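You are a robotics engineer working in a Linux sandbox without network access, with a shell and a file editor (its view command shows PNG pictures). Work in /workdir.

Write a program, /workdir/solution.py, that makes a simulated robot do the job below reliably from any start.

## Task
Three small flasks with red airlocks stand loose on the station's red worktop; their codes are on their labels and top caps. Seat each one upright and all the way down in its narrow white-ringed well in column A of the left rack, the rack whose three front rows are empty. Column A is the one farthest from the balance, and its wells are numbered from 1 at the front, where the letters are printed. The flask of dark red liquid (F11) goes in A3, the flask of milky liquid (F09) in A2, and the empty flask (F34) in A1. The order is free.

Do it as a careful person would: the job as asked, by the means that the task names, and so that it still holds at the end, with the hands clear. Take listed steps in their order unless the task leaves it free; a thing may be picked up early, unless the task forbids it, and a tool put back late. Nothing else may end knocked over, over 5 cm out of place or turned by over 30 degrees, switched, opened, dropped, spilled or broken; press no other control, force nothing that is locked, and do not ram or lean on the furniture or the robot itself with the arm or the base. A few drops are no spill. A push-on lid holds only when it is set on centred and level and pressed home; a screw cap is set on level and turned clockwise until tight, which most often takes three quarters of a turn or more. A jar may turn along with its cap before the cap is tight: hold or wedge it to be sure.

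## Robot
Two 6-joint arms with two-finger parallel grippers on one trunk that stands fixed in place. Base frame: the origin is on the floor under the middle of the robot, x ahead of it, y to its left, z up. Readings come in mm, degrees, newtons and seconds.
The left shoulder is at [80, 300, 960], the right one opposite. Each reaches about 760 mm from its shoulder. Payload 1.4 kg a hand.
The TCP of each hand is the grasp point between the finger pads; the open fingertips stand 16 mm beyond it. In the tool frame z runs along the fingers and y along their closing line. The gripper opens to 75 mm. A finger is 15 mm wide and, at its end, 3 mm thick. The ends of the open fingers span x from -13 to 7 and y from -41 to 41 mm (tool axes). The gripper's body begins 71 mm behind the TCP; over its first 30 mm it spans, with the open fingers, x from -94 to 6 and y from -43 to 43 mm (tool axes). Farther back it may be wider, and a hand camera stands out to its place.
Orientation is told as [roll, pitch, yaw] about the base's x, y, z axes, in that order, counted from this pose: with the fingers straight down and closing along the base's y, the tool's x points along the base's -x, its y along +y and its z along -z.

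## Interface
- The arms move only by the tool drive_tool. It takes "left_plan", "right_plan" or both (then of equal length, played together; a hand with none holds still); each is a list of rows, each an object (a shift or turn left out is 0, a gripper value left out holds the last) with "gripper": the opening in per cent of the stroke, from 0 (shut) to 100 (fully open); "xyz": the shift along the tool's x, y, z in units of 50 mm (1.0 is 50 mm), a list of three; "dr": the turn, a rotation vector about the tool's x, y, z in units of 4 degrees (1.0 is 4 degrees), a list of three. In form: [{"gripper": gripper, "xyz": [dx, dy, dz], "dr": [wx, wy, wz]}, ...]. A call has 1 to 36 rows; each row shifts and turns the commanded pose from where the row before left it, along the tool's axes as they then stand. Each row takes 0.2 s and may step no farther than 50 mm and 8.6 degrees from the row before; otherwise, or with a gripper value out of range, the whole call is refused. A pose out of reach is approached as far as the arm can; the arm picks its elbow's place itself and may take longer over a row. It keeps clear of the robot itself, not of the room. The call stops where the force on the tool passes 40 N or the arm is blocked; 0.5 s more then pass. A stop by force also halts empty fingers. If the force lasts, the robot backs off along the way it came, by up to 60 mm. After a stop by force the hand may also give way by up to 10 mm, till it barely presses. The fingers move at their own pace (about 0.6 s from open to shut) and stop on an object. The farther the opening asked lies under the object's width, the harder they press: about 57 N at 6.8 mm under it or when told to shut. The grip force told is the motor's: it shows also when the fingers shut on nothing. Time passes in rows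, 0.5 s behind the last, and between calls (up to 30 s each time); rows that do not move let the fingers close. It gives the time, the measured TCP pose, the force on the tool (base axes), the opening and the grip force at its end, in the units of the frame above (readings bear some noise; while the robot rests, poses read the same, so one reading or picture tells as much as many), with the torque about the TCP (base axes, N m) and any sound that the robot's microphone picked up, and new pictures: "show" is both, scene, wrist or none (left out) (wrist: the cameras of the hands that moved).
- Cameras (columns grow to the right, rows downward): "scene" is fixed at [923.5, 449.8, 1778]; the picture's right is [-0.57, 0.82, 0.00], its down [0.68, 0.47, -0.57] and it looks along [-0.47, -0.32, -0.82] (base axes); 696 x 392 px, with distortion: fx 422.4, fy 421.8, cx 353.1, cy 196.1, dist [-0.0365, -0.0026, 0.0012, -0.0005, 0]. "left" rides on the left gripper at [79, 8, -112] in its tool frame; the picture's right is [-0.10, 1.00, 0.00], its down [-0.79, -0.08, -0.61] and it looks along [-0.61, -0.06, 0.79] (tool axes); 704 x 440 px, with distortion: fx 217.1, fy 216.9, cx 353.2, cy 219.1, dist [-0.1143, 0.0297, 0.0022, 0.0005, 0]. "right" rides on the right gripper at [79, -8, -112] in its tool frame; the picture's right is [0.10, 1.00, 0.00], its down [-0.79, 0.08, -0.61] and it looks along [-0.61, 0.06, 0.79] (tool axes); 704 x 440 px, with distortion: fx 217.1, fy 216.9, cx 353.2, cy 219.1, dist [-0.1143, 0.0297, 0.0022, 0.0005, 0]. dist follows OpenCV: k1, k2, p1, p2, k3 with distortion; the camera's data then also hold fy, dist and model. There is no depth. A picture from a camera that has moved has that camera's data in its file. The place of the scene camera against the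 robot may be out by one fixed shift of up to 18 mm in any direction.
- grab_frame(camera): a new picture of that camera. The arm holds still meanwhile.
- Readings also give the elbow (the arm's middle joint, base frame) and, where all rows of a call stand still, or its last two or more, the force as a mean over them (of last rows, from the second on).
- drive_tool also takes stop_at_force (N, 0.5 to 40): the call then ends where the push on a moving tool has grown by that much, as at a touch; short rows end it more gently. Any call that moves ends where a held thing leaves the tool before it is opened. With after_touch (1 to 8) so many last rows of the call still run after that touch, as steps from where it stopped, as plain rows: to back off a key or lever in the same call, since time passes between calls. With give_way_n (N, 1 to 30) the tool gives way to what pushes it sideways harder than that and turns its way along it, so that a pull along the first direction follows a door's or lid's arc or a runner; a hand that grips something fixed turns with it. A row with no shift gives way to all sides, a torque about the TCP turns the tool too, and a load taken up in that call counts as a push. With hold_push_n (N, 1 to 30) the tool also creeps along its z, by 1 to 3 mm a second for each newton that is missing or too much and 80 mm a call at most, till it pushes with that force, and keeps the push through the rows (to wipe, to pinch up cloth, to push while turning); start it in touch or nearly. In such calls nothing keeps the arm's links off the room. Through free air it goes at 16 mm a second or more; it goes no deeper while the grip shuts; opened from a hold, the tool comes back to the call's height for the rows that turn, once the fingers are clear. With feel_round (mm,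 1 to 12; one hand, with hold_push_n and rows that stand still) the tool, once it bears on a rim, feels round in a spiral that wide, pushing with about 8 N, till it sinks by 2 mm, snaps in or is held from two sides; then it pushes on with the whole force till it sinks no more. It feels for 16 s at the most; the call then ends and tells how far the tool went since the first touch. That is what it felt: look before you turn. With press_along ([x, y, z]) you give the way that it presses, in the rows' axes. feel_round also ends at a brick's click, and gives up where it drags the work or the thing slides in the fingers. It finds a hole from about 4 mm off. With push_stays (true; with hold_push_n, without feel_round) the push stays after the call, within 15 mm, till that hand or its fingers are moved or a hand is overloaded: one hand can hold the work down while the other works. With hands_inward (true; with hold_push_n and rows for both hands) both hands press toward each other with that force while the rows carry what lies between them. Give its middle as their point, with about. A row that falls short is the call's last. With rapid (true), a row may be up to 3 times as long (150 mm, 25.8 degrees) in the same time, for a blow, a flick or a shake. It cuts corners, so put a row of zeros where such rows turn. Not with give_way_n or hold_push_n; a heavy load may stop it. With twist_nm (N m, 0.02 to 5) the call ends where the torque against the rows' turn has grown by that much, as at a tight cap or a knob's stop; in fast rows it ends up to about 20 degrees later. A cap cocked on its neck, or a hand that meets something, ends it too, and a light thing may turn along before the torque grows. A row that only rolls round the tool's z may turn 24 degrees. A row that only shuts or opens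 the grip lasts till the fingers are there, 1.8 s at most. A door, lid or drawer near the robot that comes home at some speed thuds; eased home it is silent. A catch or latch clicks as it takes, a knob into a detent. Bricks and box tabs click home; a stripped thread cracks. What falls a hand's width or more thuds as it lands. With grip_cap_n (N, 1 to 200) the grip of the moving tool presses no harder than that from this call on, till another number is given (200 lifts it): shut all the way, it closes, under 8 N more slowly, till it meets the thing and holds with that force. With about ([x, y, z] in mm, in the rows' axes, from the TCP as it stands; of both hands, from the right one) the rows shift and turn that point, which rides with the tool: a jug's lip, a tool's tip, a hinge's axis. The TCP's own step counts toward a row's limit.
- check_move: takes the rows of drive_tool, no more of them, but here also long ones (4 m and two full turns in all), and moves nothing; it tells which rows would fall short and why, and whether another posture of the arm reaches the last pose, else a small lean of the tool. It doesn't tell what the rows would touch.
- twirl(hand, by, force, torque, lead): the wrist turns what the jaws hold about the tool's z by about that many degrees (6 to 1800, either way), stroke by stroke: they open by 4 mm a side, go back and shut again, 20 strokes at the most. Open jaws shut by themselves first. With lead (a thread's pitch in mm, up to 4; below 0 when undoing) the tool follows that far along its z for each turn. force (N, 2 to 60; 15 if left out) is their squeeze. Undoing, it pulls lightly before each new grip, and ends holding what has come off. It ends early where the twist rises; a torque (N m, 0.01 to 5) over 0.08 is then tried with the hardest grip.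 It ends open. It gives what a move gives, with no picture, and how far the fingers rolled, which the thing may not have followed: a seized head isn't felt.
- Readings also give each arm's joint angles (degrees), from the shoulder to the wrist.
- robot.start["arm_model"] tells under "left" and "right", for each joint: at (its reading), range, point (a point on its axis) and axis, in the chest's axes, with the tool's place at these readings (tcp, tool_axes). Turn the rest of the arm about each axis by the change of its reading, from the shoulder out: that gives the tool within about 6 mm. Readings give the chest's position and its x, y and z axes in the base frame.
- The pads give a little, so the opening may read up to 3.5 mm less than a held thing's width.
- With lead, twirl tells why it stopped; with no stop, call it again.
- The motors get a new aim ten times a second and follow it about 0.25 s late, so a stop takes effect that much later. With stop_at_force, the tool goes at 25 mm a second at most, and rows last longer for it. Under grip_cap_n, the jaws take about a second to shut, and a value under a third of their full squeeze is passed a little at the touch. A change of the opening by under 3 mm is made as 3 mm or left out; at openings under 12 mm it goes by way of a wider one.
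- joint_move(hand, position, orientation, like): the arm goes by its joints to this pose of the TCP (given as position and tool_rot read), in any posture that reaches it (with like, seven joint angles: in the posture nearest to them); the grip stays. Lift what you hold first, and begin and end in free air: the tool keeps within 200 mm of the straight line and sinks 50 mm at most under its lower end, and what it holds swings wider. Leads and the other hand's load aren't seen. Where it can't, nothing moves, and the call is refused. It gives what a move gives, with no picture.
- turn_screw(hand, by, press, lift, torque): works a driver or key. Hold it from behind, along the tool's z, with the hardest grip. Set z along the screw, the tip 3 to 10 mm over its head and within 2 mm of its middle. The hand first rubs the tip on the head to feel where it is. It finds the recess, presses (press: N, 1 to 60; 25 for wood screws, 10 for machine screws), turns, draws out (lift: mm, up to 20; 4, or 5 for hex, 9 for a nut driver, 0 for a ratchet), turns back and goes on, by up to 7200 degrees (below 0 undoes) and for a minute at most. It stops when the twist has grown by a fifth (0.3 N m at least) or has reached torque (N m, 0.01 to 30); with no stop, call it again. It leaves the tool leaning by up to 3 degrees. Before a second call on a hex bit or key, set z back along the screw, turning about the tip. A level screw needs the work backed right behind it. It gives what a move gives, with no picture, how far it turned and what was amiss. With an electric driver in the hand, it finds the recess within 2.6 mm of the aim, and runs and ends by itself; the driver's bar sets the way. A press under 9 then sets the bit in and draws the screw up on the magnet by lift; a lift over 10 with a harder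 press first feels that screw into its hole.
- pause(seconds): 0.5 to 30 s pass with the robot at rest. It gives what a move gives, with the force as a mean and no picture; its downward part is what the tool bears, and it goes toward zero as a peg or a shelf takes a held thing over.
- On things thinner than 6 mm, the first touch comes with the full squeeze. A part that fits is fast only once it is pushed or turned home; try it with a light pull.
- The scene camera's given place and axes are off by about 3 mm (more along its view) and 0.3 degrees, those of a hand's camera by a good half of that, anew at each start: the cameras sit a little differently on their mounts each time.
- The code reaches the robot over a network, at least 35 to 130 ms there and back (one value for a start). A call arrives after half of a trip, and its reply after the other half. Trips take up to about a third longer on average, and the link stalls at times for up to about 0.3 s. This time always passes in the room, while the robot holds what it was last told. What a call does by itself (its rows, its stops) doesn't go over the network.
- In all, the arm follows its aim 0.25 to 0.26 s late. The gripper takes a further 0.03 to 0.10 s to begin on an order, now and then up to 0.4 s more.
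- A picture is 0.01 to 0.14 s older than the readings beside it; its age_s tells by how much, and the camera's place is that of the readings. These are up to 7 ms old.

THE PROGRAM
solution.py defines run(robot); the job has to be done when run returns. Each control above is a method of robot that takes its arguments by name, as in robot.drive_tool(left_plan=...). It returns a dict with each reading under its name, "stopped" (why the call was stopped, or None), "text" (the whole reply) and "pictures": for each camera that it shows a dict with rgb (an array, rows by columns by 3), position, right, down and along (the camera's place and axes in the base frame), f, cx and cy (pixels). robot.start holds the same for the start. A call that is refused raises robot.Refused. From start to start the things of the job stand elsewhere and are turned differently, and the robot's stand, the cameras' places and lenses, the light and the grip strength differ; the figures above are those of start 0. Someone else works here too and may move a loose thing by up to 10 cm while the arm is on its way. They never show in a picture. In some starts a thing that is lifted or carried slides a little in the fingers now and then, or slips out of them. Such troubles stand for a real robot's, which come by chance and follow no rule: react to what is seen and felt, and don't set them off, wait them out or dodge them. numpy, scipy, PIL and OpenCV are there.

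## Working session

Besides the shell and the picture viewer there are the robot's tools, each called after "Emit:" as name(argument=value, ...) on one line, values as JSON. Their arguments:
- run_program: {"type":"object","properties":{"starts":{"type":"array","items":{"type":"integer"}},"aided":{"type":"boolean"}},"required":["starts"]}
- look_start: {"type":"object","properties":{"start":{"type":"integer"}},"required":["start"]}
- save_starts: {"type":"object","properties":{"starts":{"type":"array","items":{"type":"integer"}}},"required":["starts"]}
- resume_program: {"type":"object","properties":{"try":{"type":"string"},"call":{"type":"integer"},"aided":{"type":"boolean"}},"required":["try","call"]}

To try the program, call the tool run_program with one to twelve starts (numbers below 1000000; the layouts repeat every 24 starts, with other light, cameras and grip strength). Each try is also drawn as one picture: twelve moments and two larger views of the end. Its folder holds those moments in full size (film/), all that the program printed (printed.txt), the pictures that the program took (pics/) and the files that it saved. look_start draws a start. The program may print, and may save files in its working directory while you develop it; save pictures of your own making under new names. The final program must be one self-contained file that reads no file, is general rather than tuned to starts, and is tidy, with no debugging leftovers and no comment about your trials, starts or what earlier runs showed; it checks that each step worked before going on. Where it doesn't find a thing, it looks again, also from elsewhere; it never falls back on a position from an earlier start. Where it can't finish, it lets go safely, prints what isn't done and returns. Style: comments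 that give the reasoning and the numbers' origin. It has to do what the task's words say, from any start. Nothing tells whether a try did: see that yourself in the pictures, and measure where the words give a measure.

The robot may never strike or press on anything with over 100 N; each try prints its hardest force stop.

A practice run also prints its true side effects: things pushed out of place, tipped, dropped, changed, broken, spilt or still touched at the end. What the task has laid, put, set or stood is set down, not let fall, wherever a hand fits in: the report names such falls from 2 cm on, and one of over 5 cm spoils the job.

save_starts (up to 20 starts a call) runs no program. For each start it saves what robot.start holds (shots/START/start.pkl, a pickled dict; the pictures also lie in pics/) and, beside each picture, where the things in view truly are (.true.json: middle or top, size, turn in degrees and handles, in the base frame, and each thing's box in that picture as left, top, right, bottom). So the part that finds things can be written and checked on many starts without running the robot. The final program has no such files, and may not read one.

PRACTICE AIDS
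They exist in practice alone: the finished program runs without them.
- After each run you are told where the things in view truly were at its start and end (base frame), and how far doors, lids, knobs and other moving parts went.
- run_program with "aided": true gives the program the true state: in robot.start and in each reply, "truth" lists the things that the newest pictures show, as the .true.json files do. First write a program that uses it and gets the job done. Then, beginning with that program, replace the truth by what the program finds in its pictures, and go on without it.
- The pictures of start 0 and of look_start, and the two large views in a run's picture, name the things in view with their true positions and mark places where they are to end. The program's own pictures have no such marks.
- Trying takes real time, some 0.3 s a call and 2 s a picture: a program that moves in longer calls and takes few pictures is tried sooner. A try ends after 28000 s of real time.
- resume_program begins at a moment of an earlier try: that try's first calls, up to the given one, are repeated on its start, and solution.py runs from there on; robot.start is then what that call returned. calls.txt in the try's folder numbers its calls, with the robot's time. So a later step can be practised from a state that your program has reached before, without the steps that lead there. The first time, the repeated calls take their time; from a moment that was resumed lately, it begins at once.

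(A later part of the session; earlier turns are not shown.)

View /workdir/runs/043_start47/film.png

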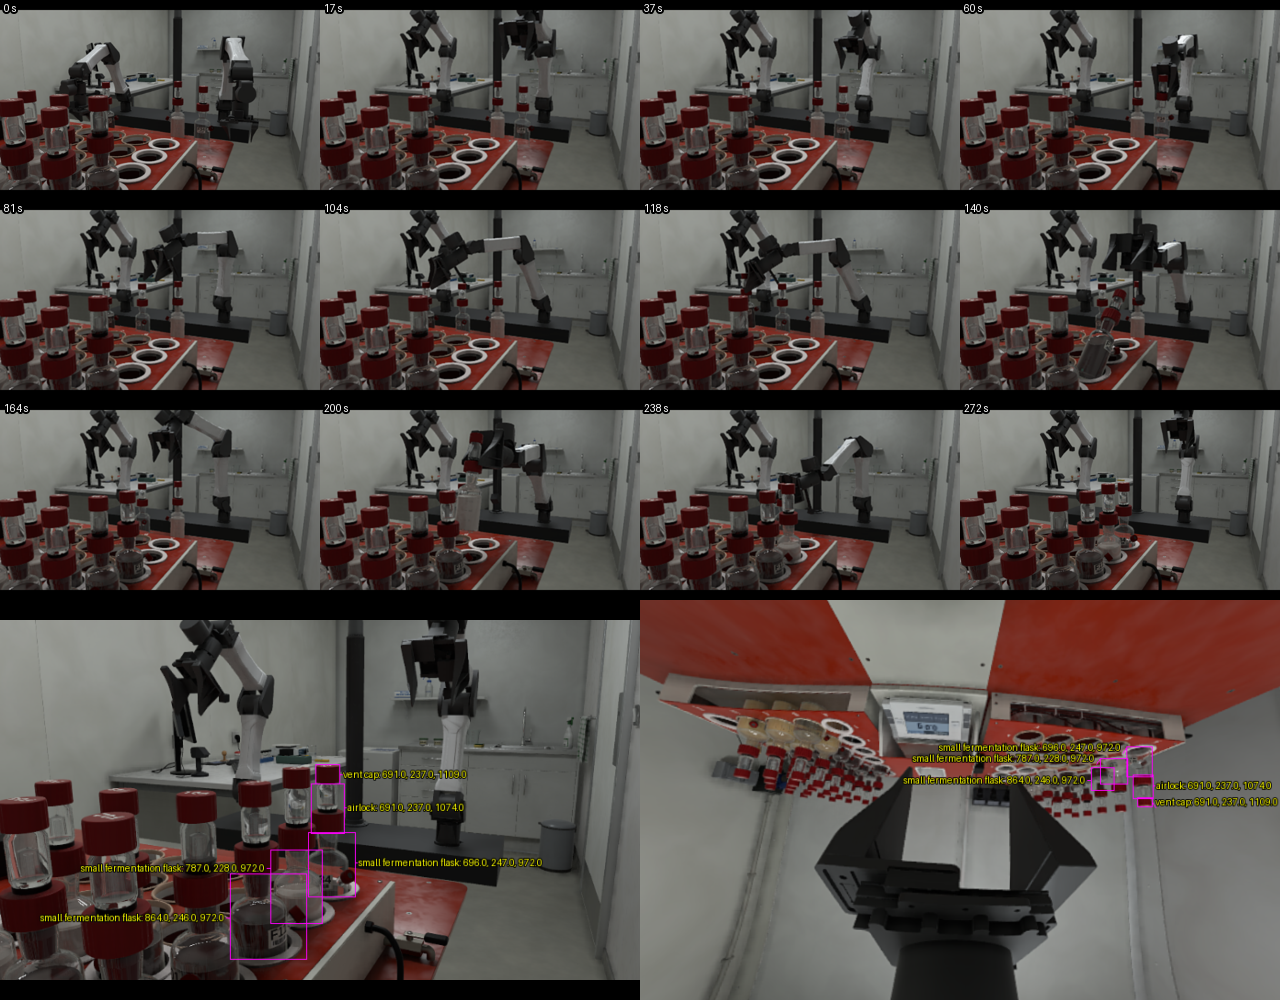

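```bash
cd /workdir; cp -r dev/parts dev/parts_v5; sed -n 76,191p dev/parts/2_vision.py; awk 'length>100 {print FILENAME":"FNR": "length}' dev/parts/*.py | wc -l; awk 'length>110 {print FILENAME":"FNR": "length": "$0}' dev/parts/*.py
```

```text
def fit_edges(misses, start, spread, reach):
    """Robust least squares on edge distances in pixels, with a prior of this spread around 0."""
    return least_squares(lambda x: np.r_[misses(x), x / spread], start, loss="cauchy",
                         f_scale=max(0.4, reach / 5), x_scale=spread, max_nfev=12)


# The rack's empty front rows.  Each ring shows four edges, given as (radius, height): its outer
# edge on the far and on the near side, its inner edge on the near side, and the lower end of its
# sleeve on the far side.
FRONT_WELLS = [(row, column) for row in range(3) for column in range(5)]
WHITE_RING = np.array([[43.6, 948.8], [43.7, 948.3], [32.9, 949.2], [31.9, 942.4]])
BEIGE_RING = np.array([[43.5, 949.2], [43.2, 947.1], [41.6, 949.8], [40.5, 930.4]])


def ring_edges(eye):
    """The ring edges that can be seen from here: points, tangents and ways to the darker side."""
    outward = level(np.arange(0, 360, 9.0))
    centres = np.array([well(*place) for place in FRONT_WELLS])
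    edges = []
    for centre, (_, column) in zip(centres, FRONT_WELLS):
        ring = BEIGE_RING if column else WHITE_RING
        for kind, (radius, height) in enumerate(ring):
            points = centre + radius * outward + height * Z
            sight = points - eye
            shown = ((sight * outward).sum(1) > 0) == (kind in (0, 3))
            if kind < 2:        # where two rings nearly touch, no red shows between them
                gaps = np.linalg.norm((points[:, None] - centres)[..., :2], axis=2)
                shown &= (gaps < 50).sum(1) == 1
            else:               # the line of sight has to pass both ends of the sleeve
                other_radius, other_height = ring[5 - kind]
                passes = points + sight * ((other_height - height) * 1.2 / sight[:, 2:])
                shown &= np.linalg.norm((passes - centre)[:, :2], axis=1) < other_radius
            edges.append(np.stack([points, np.cross(Z, outward),
                                   outward if kind < 2 else -outward])[:, shown])
    return np.concatenate(edges, 1)


def rack_match(view, tools):
    """For each of these hand poses, how well the picture shows bright rings around dark holes."""
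    outward = level(np.arange(0, 360, 60.0) + 15)
    rings = [well(*place) + (42 if place[1] else 38) * outward + (PLATE_Z - 2) * Z for place in FRONT_WELLS]
    holes = [well(*place) + 12 * outward[::2] + (PLATE_Z - 12) * Z for place in FRONT_WELLS]
    ring_pixels, inside = view.project(np.concatenate(rings), tools)
    bright = sample(np.sqrt(cv2.GaussianBlur(view.green, (0, 0), 1.2)), ring_pixels)
    dark = sample(np.sqrt(view.red), view.project(np.concatenate(holes), tools)[0])
    shape = (len(tools), len(FRONT_WELLS), -1)
    contrast = bright.reshape(shape).mean(2) - dark.reshape(shape).mean(2)
    # The white rings count double: they tell column A from the others.
    weights = np.array([1 if column else 2 for _, column in FRONT_WELLS])
    return (np.maximum(contrast, 0) * inside.reshape(shape).all(2)) @ weights


def sight_rack(view, doubt):
    """Measure the hand's pose from the rings, starting at view.tool with this covariance.

    Gives the pose, its covariance and the number of edge points that fit, or None.
    """
    expected = view.tool
    centre, spread = np.zeros(6), doubt
    for count in (1500, 400, 400):                  # random search that narrows on its best
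        tries = RANDOM.multivariate_normal(centre, spread, count)
        tries[0] = centre
        best = tries[np.argsort(-rack_match(view, expected @ twist(tries)))[:12]]
        centre, spread = best[0], np.cov(best.T) * 0.7 + spread * 0.03
    change, result = centre, None
    for reach in (4, 3, 2, 2, 2):
        view.tool = expected @ twist(change)
        points, along, darker = ring_edges(view.eye)
        pixels, normals, found, inside = view.snap(view.green, points, along, darker, reach)
        if found.sum() < 80:
            break

        def misses(x):
            return ((view.project(points, expected @ twist(x))[0] - pixels) * normals).sum(1)[found]

        fit = fit_edges(misses, change, np.array([30, 30, 30, 8, 8, 8]), reach)
        change, fitting = fit.x, (np.abs(fit.fun[:-6]) < 0.7).sum()
        # Neighbouring edge points err alike, so each is trusted to a pixel only.
        result = expected @ twist(change), np.linalg.inv(fit.jac.T @ fit.jac), fitting
        if fitting < max(70, 0.3 * inside.sum()):  # a wrong pose fits a quarter by chance
            result = None
    view.tool = expected
    return result


def find_rack(view):
    """Measure the hand's pose with no idea of where the rack stands; gives what sight_rack gives.

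    Dark spots with bright surroundings are tried in pairs as wells of column A, under all tilts
    by which the hand may be misread.
    """
    around = cv2.morphologyEx(view.red, cv2.MORPH_CLOSE, np.ones((31, 31)))
    count, labels, stats, spots = cv2.connectedComponentsWithStats(np.uint8(view.red < 0.4 * around))
    rim = cv2.dilate(view.green, np.ones((11, 11)))
    whiteness = [np.median(rim[labels == k]) * (k > 0 and 25 < stats[k, 4] < 5000) for k in range(count)]
    rays = view.rays(spots[np.argsort(whiteness)[::-1][:14]])
    read_pose, tools = view.tool, []
    for tilt in itertools.product(np.arange(-8.0, 8.5), repeat=2):
        tool = rigid(read_pose[:3, 3]) @ twist([0, 0, 0, *tilt, 0]) @ rigid(axes=read_pose[:3, :3])
        camera = tool @ view.mount
        ways = rays @ camera[:3, :3].T
        ways = ways[ways[:, 2] < -0.1]
        holes = camera[:3, 3] + ways * (PLATE_Z - 7 - camera[2, 3]) / ways[:, 2:]
        for near, far in itertools.permutations(holes, 2):
            heading = np.degrees(np.arctan2(far[1] - near[1], far[0] - near[0]))
            for first, last in itertools.combinations(range(3), 2):
                if abs(np.linalg.norm(far - near) / (last - first) - ROW_PITCH) < 6 and abs(heading) < 100:
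                    tools.append(rigid(well(first)) @ spin(Z, -heading) @ rigid(-near * [1, 1, 0]) @ tool)
    results = []
    if tools:
        for index in np.argsort(-rack_match(view, np.array(tools)))[:4]:
            view.tool = tools[index]
            results.append(sight_rack(view, np.diag([5, 5, 5, 1, 1, 1.0]) ** 2))
    view.tool = read_pose
    return max(filter(None, results), key=lambda result: result[2], default=None)

60
dev/parts/3_flasks.py:59: 115:         edges += [[radius * side + height * Z, inward] for side in level(bearing + rim + np.linspace(-60, 60, 12))]
dev/parts/3_flasks.py:76: 114:         shifts = best + np.array(list(itertools.product(*(np.arange(-half, half + 0.01, step) for half in span))))
dev/parts/3_flasks.py:79: 113:             return sample(image, view.project(carry(pose, points + depth * pixel * inward + shifts[:, None]))[0])
dev/parts/4_plan.py:119: 113:         pose = rigid(foot) @ spin(Z, heading) @ rigid(RIM) @ spin(Y, -lean) @ np.linalg.inv(in_hand @ rigid(RIM))
dev/parts/4_plan.py:200: 125:             nodes = RANDOM.choice(route, 200) + RANDOM.normal(size=(200, 5)) * spread * scale * RANDOM.uniform(size=(200, 1))
dev/parts/6_job.py:75: 114:             return 3 * moved + (0 if colour is None else np.linalg.norm((colour - COLOURS[code]) / COLOUR_SPREAD))
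dev/parts/6_job.py:91: 116:             found = [(foot, matches) for foot, matches in spot_flasks(views, grid(*WORKTOP, 4, TABLE_Z), len(codes))
dev/parts/6_job.py:126: 122:                 cost = DETOUR + np.linalg.norm(spot - self.loose[moved]) / 300 + seating({**self.loose, moved: spot}).cost
dev/parts/6_job.py:174: 114:         self.in_hand = rigid(collar * [1, 0, 1]) @ spin(Y, -90 - stance_of(arm.pose)[4]) @ rigid(-GRIP_HEIGHT * Z)
dev/parts/6_job.py:217: 113:             self.arm.move(self.holding(mouth + 8 * Z, heading), self.holding(mouth - ENTRY * Z, heading), step=7)
dev/parts/6_job.py:257: 111:             gap, margin = leeway(self.arm, self.holding(foot, heading), hand_balls(AJAR), self.feet(self.held))
```

```bash
cd /workdir; sed -n 1,25p dev/parts/4_plan.py; sed -n '/^def shifted/,/^def plan_route/p' dev/parts/4_plan.py
```

```text
# ------------------------------------------------------------------------------------- planning

CARRY_GAP = 25.0                # a foot's height over the plate before it goes down into a well
LIFT = 40.0                     # a flask goes straight up this far before it is carried off
HOVER = np.array([-45.0, 0, 105.0])     # from a grasp to where the fingers are over any cap
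RETREATS = np.array([[-45.0, 0, 100.0], [-10.0, 0, 100.0]])     # ways out from a seated flask
OPEN, AJAR, SHUT = 75.0, 58.0, 43.0     # between the fingers: wide, letting go, on a collar
SAFE_GAP = 8.0                  # twice what a settled, calibrated hand may be off
PITCHES = np.arange(5, 31, 5.0)         # from 40 degrees on, the gripper's slides touch the vent cap
IMPOSSIBLE = 1000.0

# To a well beyond reach a flask is brought leaning, its top toward the arm.  Leaning slightly, it
# still goes down to the floor and stands up there.  Leaning much, it wedges in the well's mouth
# (64 mm for its 58) and slides home only when it is pushed up to 25 degrees.
SLIGHT_LEAN, MOST_LEAN = 14.0, 44.0     # over the plate; the arm needs less as it goes down
WEDGED = 34.0                   # the way that a wedged flask has left to the floor
RIM = np.array([-BODY[0], 0, 30.0])     # the point of its wall that lies on the well's rim
FAR_HOLD = np.array([-6.0, 0, 10.0])    # for more reach, its collar is held high, by the fingertips
FORK = 20.0                     # an opening that keeps a pushed cap between the fingertips

Move = namedtuple("Move", "cost arm hold grasp goal heading retreat")

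# Fixed things as boxes that reach down to the floor: middle (x, y), half sizes (x, y), top.
FURNITURE = np.array([
def shifted(stance, offset):
    """A stance moved by (ahead, 0, up) as the hand faces."""
    stance = np.array(stance, float)
    stance[..., :3] += offset[0] * level(stance[..., 3]) + offset[2] * Z
    return stance


def approach(grasp, share):
    """The stance at this share of the way from a grasp up to its hover.

    A flat hand hovers lower, or the collar would be beyond the edge of its picture.
    """
    stance = shifted(grasp, share * HOVER)
    stance[..., 2] -= share * 1.5 * np.maximum(20 - stance[..., 4], 0)
    return stance


def stance_cost(arm, stances, opening, feet):
    """The cost of passing through all of these stances (first axis): tight spots, strained joints."""
    gap, margin = np.min(leeway(arm, stances, hand_balls(opening), feet), 1)
    cost = (np.maximum(30 - gap, 0) / 10) ** 2 + (np.maximum(12 - margin, 0) / 8) ** 2
    return cost + IMPOSSIBLE * ((gap < SAFE_GAP) | (margin < 0))


def carrying(arm, in_hand, foot, heading, most=MOST_LEAN):
    """The stance that holds a flask at this foot, and the flask's lean: none, or the least tip
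    toward the arm, about RIM, with which the arm reaches."""
    lean = np.zeros(np.shape(heading))
    while True:
        pose = rigid(foot) @ spin(Z, heading) @ rigid(RIM) @ spin(Y, -lean) @ np.linalg.inv(in_hand @ rigid(RIM))
        short = (arm.calibration.joints(pose)[..., 2] < JOINT_LOW[2]) & (lean < most)
        if not short.any():
            return stance_of(pose), lean
        lean = lean + short


def nudging(goal, heading, lean):
    """The stance in which the fingertips are at the cap of a flask that leans so in its well.

    From the rim, the cap's near side is 185 mm up the flask and 13 mm toward its axis.  The hand
    points upward as far as its camera clears the plate, since it reaches farthest that way.
    """
    ahead, _, up = carry(spin(Y, -lean), np.array([[13.0, 0, 185]]))[0]
    stance = np.stack(np.broadcast_arrays(*goal, heading, lean / 2 - 28), -1)
    return shifted(stance, (ahead - 48, 0, up + 16))    # to the rim, less the fingertips' length


def plan_move(arm, foot, goal, others):
    """The best way to take the flask at `foot` and bring it to `goal`, past the other flasks.

    The hand's pitch on the flask is chosen once; its heading is free at either end.  Steep pitches
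    show more of the rack to the camera but reach less far.
    """
    pitches, turns = np.meshgrid(PITCHES, np.arange(-50, 51, 5.0), indexing="ij")

    def headings(place):
        outward = place - arm.calibration.origin[:3, 3]
        return np.degrees(np.arctan2(outward[1], outward[0])) + turns

    def in_hand(pitch, hold):
        return spin(Y, -90.0 - pitch) @ rigid(-hold)

    hold, most, wedged = GRIP_HEIGHT * Z, 0, False
    over = goal + LIFT * Z
    if goal[2] > TABLE_Z:
        over[2] = PLATE_Z + CARRY_GAP
        least = carrying(arm, in_hand(PITCHES[0], hold), over, headings(goal).mean())[1]
        if least:
            hold, most, wedged = hold + FAR_HOLD, MOST_LEAN, least > SLIGHT_LEAN
            goal = goal + wedged * WEDGED * Z
    grasps = shifted(np.dstack([foot + 0 * turns[..., None], headings(foot), pitches]), hold)
    path = [approach(grasps, share) for share in chain(0, 1, 4)] + [shifted(grasps, LIFT * Z)]
    take = stance_cost(arm, path, OPEN, others) + (turns / 30) ** 2
    above, lean = carrying(arm, in_hand(pitches, hold), over, headings(goal), most)
    ends, _ = carrying(arm, in_hand(pitches, hold), goal, headings(goal), most)
    lower = stance_cost(arm, chain(above, ends, 4), SHUT, others) + 2 * lean
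    if wedged:
        push = [nudging(goal, headings(goal), angle) for angle in (60, 45, 30)]
        lower += stance_cost(arm, push, FORK, others)
    leave = [stance_cost(arm, [shifted(ends, offset) for offset in chain(0 * way, way, 5)], AJAR, others)
             for way in RETREATS]
    put = np.maximum(lower, np.min(leave, 0)) + (turns / 30) ** 2
    costs = take.min(1) + put.min(1) + ((PITCHES[-1] - PITCHES) / 12) ** 2
    best = np.argmin(costs)
    end = best, np.argmin(put[best])
    return Move(costs[best], arm, hold, grasps[best, np.argmin(take[best])], goal, ends[end][3],
                RETREATS[np.argmin([cost[end] for cost in leave])])


def plan_route(arm, goal, balls, feet, keep_pitch):
```

```bash
cd /workdir/dev/parts; awk 'length>100 {print substr(FILENAME,1,1)":"FNR":"$0}' *.py
```

```text
1:155:    shoulder = np.arctan2(out, up) - np.arctan2(fore * np.sin(bend), UPPER_ARM + fore * np.cos(bend))
2:62:        offset = steps[best] + 0.25 * (before - after) / np.minimum(before - 2 * peak + after, -1e-6)
2:63:        offset -= 0.3                               # the bright side bleeds over an edge by this much
2:73:    return values.reshape((-1,) + image.shape[2:])[:len(flat)].reshape(pixels.shape[:-1] + image.shape[2:])
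2:116:    rings = [well(*place) + (42 if place[1] else 38) * outward + (PLATE_Z - 2) * Z for place in FRONT_WELLS]
2:168:    count, labels, stats, spots = cv2.connectedComponentsWithStats(np.uint8(view.red < 0.4 * around))
2:170:    whiteness = [np.median(rim[labels == k]) * (k > 0 and 25 < stats[k, 4] < 5000) for k in range(count)]
2:182:                if abs(np.linalg.norm(far - near) / (last - first) - ROW_PITCH) < 6 and abs(heading) < 100:
2:183:                    tools.append(rigid(well(first)) @ spin(Z, -heading) @ rigid(-near * [1, 1, 0]) @ tool)
3:11:    """From 0 to about 0.5: a crimson cap and collar with grey glass between, and less red beside."""
3:20:    return np.nan_to_num(np.maximum(np.minimum(cap, collar) - 0.7 * np.maximum(glass, 0) - 0.7 * beside, 0))
3:59:        edges += [[radius * side + height * Z, inward] for side in level(bearing + rim + np.linspace(-60, 60, 12))]
3:76:        shifts = best + np.array(list(itertools.product(*(np.arange(-half, half + 0.01, step) for half in span))))
3:79:            return sample(image, view.project(carry(pose, points + depth * pixel * inward + shifts[:, None]))[0])
3:81:        hue = (np.minimum(inside(view.crimson, 4), 0.5) - np.maximum(inside(view.crimson, -2), 0)).mean(1)
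3:82:        edge = np.sqrt(np.linalg.norm(inside(view.rgb, 1.1) - inside(view.rgb, -0.5), axis=2)).mean(1)
3:83:        index = np.argmax(edge + (8 if step == 1 else 2) * hue - 0.3 * ((shifts / (reach + 0.1)) ** 2).sum(1))
3:89:    """A flask's lower body as (its red against its collar's, green against red), or None if hidden."""
3:96:        collar, collar_inside = facing(view, foot[None], [(20, side, GRIP_HEIGHT) for side in (-8, 0, 8)])
3:99:            colours.append([np.log((red + 1) / np.median(sample(view.red, collar))), green / (red + 1)])
4:10:PITCHES = np.arange(5, 31, 5.0)         # from 40 degrees on, the gripper's slides touch the vent cap
4:72:            to_flasks = np.minimum(to_flasks, beyond(aside - radius, points[..., 2] - foot[2] - top - 3))
4:108:    """The cost of passing through all of these stances (first axis): tight spots, strained joints."""
4:119:        pose = rigid(foot) @ spin(Z, heading) @ rigid(RIM) @ spin(Y, -lean) @ np.linalg.inv(in_hand @ rigid(RIM))
4:169:    leave = [stance_cost(arm, [shifted(ends, offset) for offset in chain(0 * way, way, 5)], AJAR, others)
4:200:            nodes = RANDOM.choice(route, 200) + RANDOM.normal(size=(200, 5)) * spread * scale * RANDOM.uniform(size=(200, 1))
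4:207:            costs[legs] = 60 + strain.mean(0) * lengths + 1000 * faults.sum(0)      # 60 for a corner
4:208:            _, onward = dijkstra(costs, directed=False, indices=len(route) - 1, return_predecessors=True)
4:239:    stances = arm.post(*RANDOM.uniform((130, -65, 1135, 22, -75), (520, 25, 1230, 58, 65), (3000, 5)).T)
5:52:        """A stance given in readings from the arm's first axis, the hand turned from straight out."""
5:53:        stance = np.stack(np.broadcast_arrays(reach, 0, height - ARM_ORIGIN[self.side][2], turn, pitch), -1)
5:72:            self.reply = self.robot.drive_tool(**{self.side + "_plan": rows[first:first + 36]}, show=show)
5:73:            reason = self.reply["stopped"] or "out of reach" in self.reply["text"] and "out of reach"
5:79:        """After a stop the command is unknown; a move by the joints to where the hand is sets it."""
5:102:        loads = np.interp(np.arange(len(path)), [-1, 3], [self.load, self.load if load is None else load])
5:104:        for self.aim, self.load in zip(self.calibration.joints(hand_pose(path), loads[:, None]), loads):
5:106:            way, last = np.where(sliding, np.sign(self.aim - last), way), np.where(sliding, self.aim, last)
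6:6:RACK_POSTS = {"left": [PARK, (400, 0, 1200, 40), (300, 20, 1200, 45, -15), (400, -20, 1200, 40, 20)],
6:15:ENTRY = 22.0                    # a foot is aimed this far into a well; on the plate it then bears 4 N
6:16:SEATED = 6.0                    # a flask on its floor is measured up to 2 mm high, one on a port 20 mm
6:52:            self.travel(self.left.post(reach, np.degrees(np.arctan2(toward[1], toward[0])), height, pitch))
6:58:        balls = np.r_[hand_balls(SHUT), flask_balls(self.in_hand)] if self.held else hand_balls(OPEN)
6:72:        """Find and name the flasks that are still loose, looking from new places until it is sure."""
6:75:            return 3 * moved + (0 if colour is None else np.linalg.norm((colour - COLOURS[code]) / COLOUR_SPREAD))
6:91:            found = [(foot, matches) for foot, matches in spot_flasks(views, grid(*WORKTOP, 4, TABLE_Z), len(codes))
6:95:            unsure = [foot for foot, matches in found if (matches > 0.3).sum() < 2 and len(views) < 6]
6:100:            unnamed = [] if named else [foot for foot, colour in zip(feet, colours) if colour is None] or feet
6:114:        If it is too far for the left arm or hemmed in, it or its neighbour is first stood elsewhere.
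6:126:                cost = DETOUR + np.linalg.norm(spot - self.loose[moved]) / 300 + seating({**self.loose, moved: spot}).cost
6:162:            if np.abs((arm.pose[:3, 3] - stance(0)[:3]) @ spin(Z, heading)[:3, :3]).max() < tolerance:
6:174:        self.in_hand = rigid(collar * [1, 0, 1]) @ spin(Y, -90 - stance_of(arm.pose)[4]) @ rigid(-GRIP_HEIGHT * Z)
6:196:        return carry(self.arm.pose @ self.in_hand, RIM[None])[0] - spin(Z, self.arm.stance[3])[:3, :3] @ RIM
6:216:        with contextlib.suppress(Trouble):  # the sag may be taken for a block; the foot's height tells
6:217:            self.arm.move(self.holding(mouth + 8 * Z, heading), self.holding(mouth - ENTRY * Z, heading), step=7)
6:236:        A well takes it from about 6 mm off; the further tries lie around the first at that distance.
6:257:            gap, margin = leeway(self.arm, self.holding(foot, heading), hand_balls(AJAR), self.feet(self.held))
6:290:            pose, hue = measure_flask(views[-1], rigid(seat(code) + 5 * Z), (5, 5, 21), (CAPS[code], COLLAR))
6:389:        """The last resort with a flask in the hand: lower it till something bears it, and leave it."""
6:391:            self.lower(np.r_[self.foot[:2], WELL_FLOOR_Z if self.over_rack else TABLE_Z], self.arm.stance[3])
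6:405:        print(f"{code} is seated in A{row + 1}" if code in job.done else f"NOT DONE: {code} in A{row + 1}")
```

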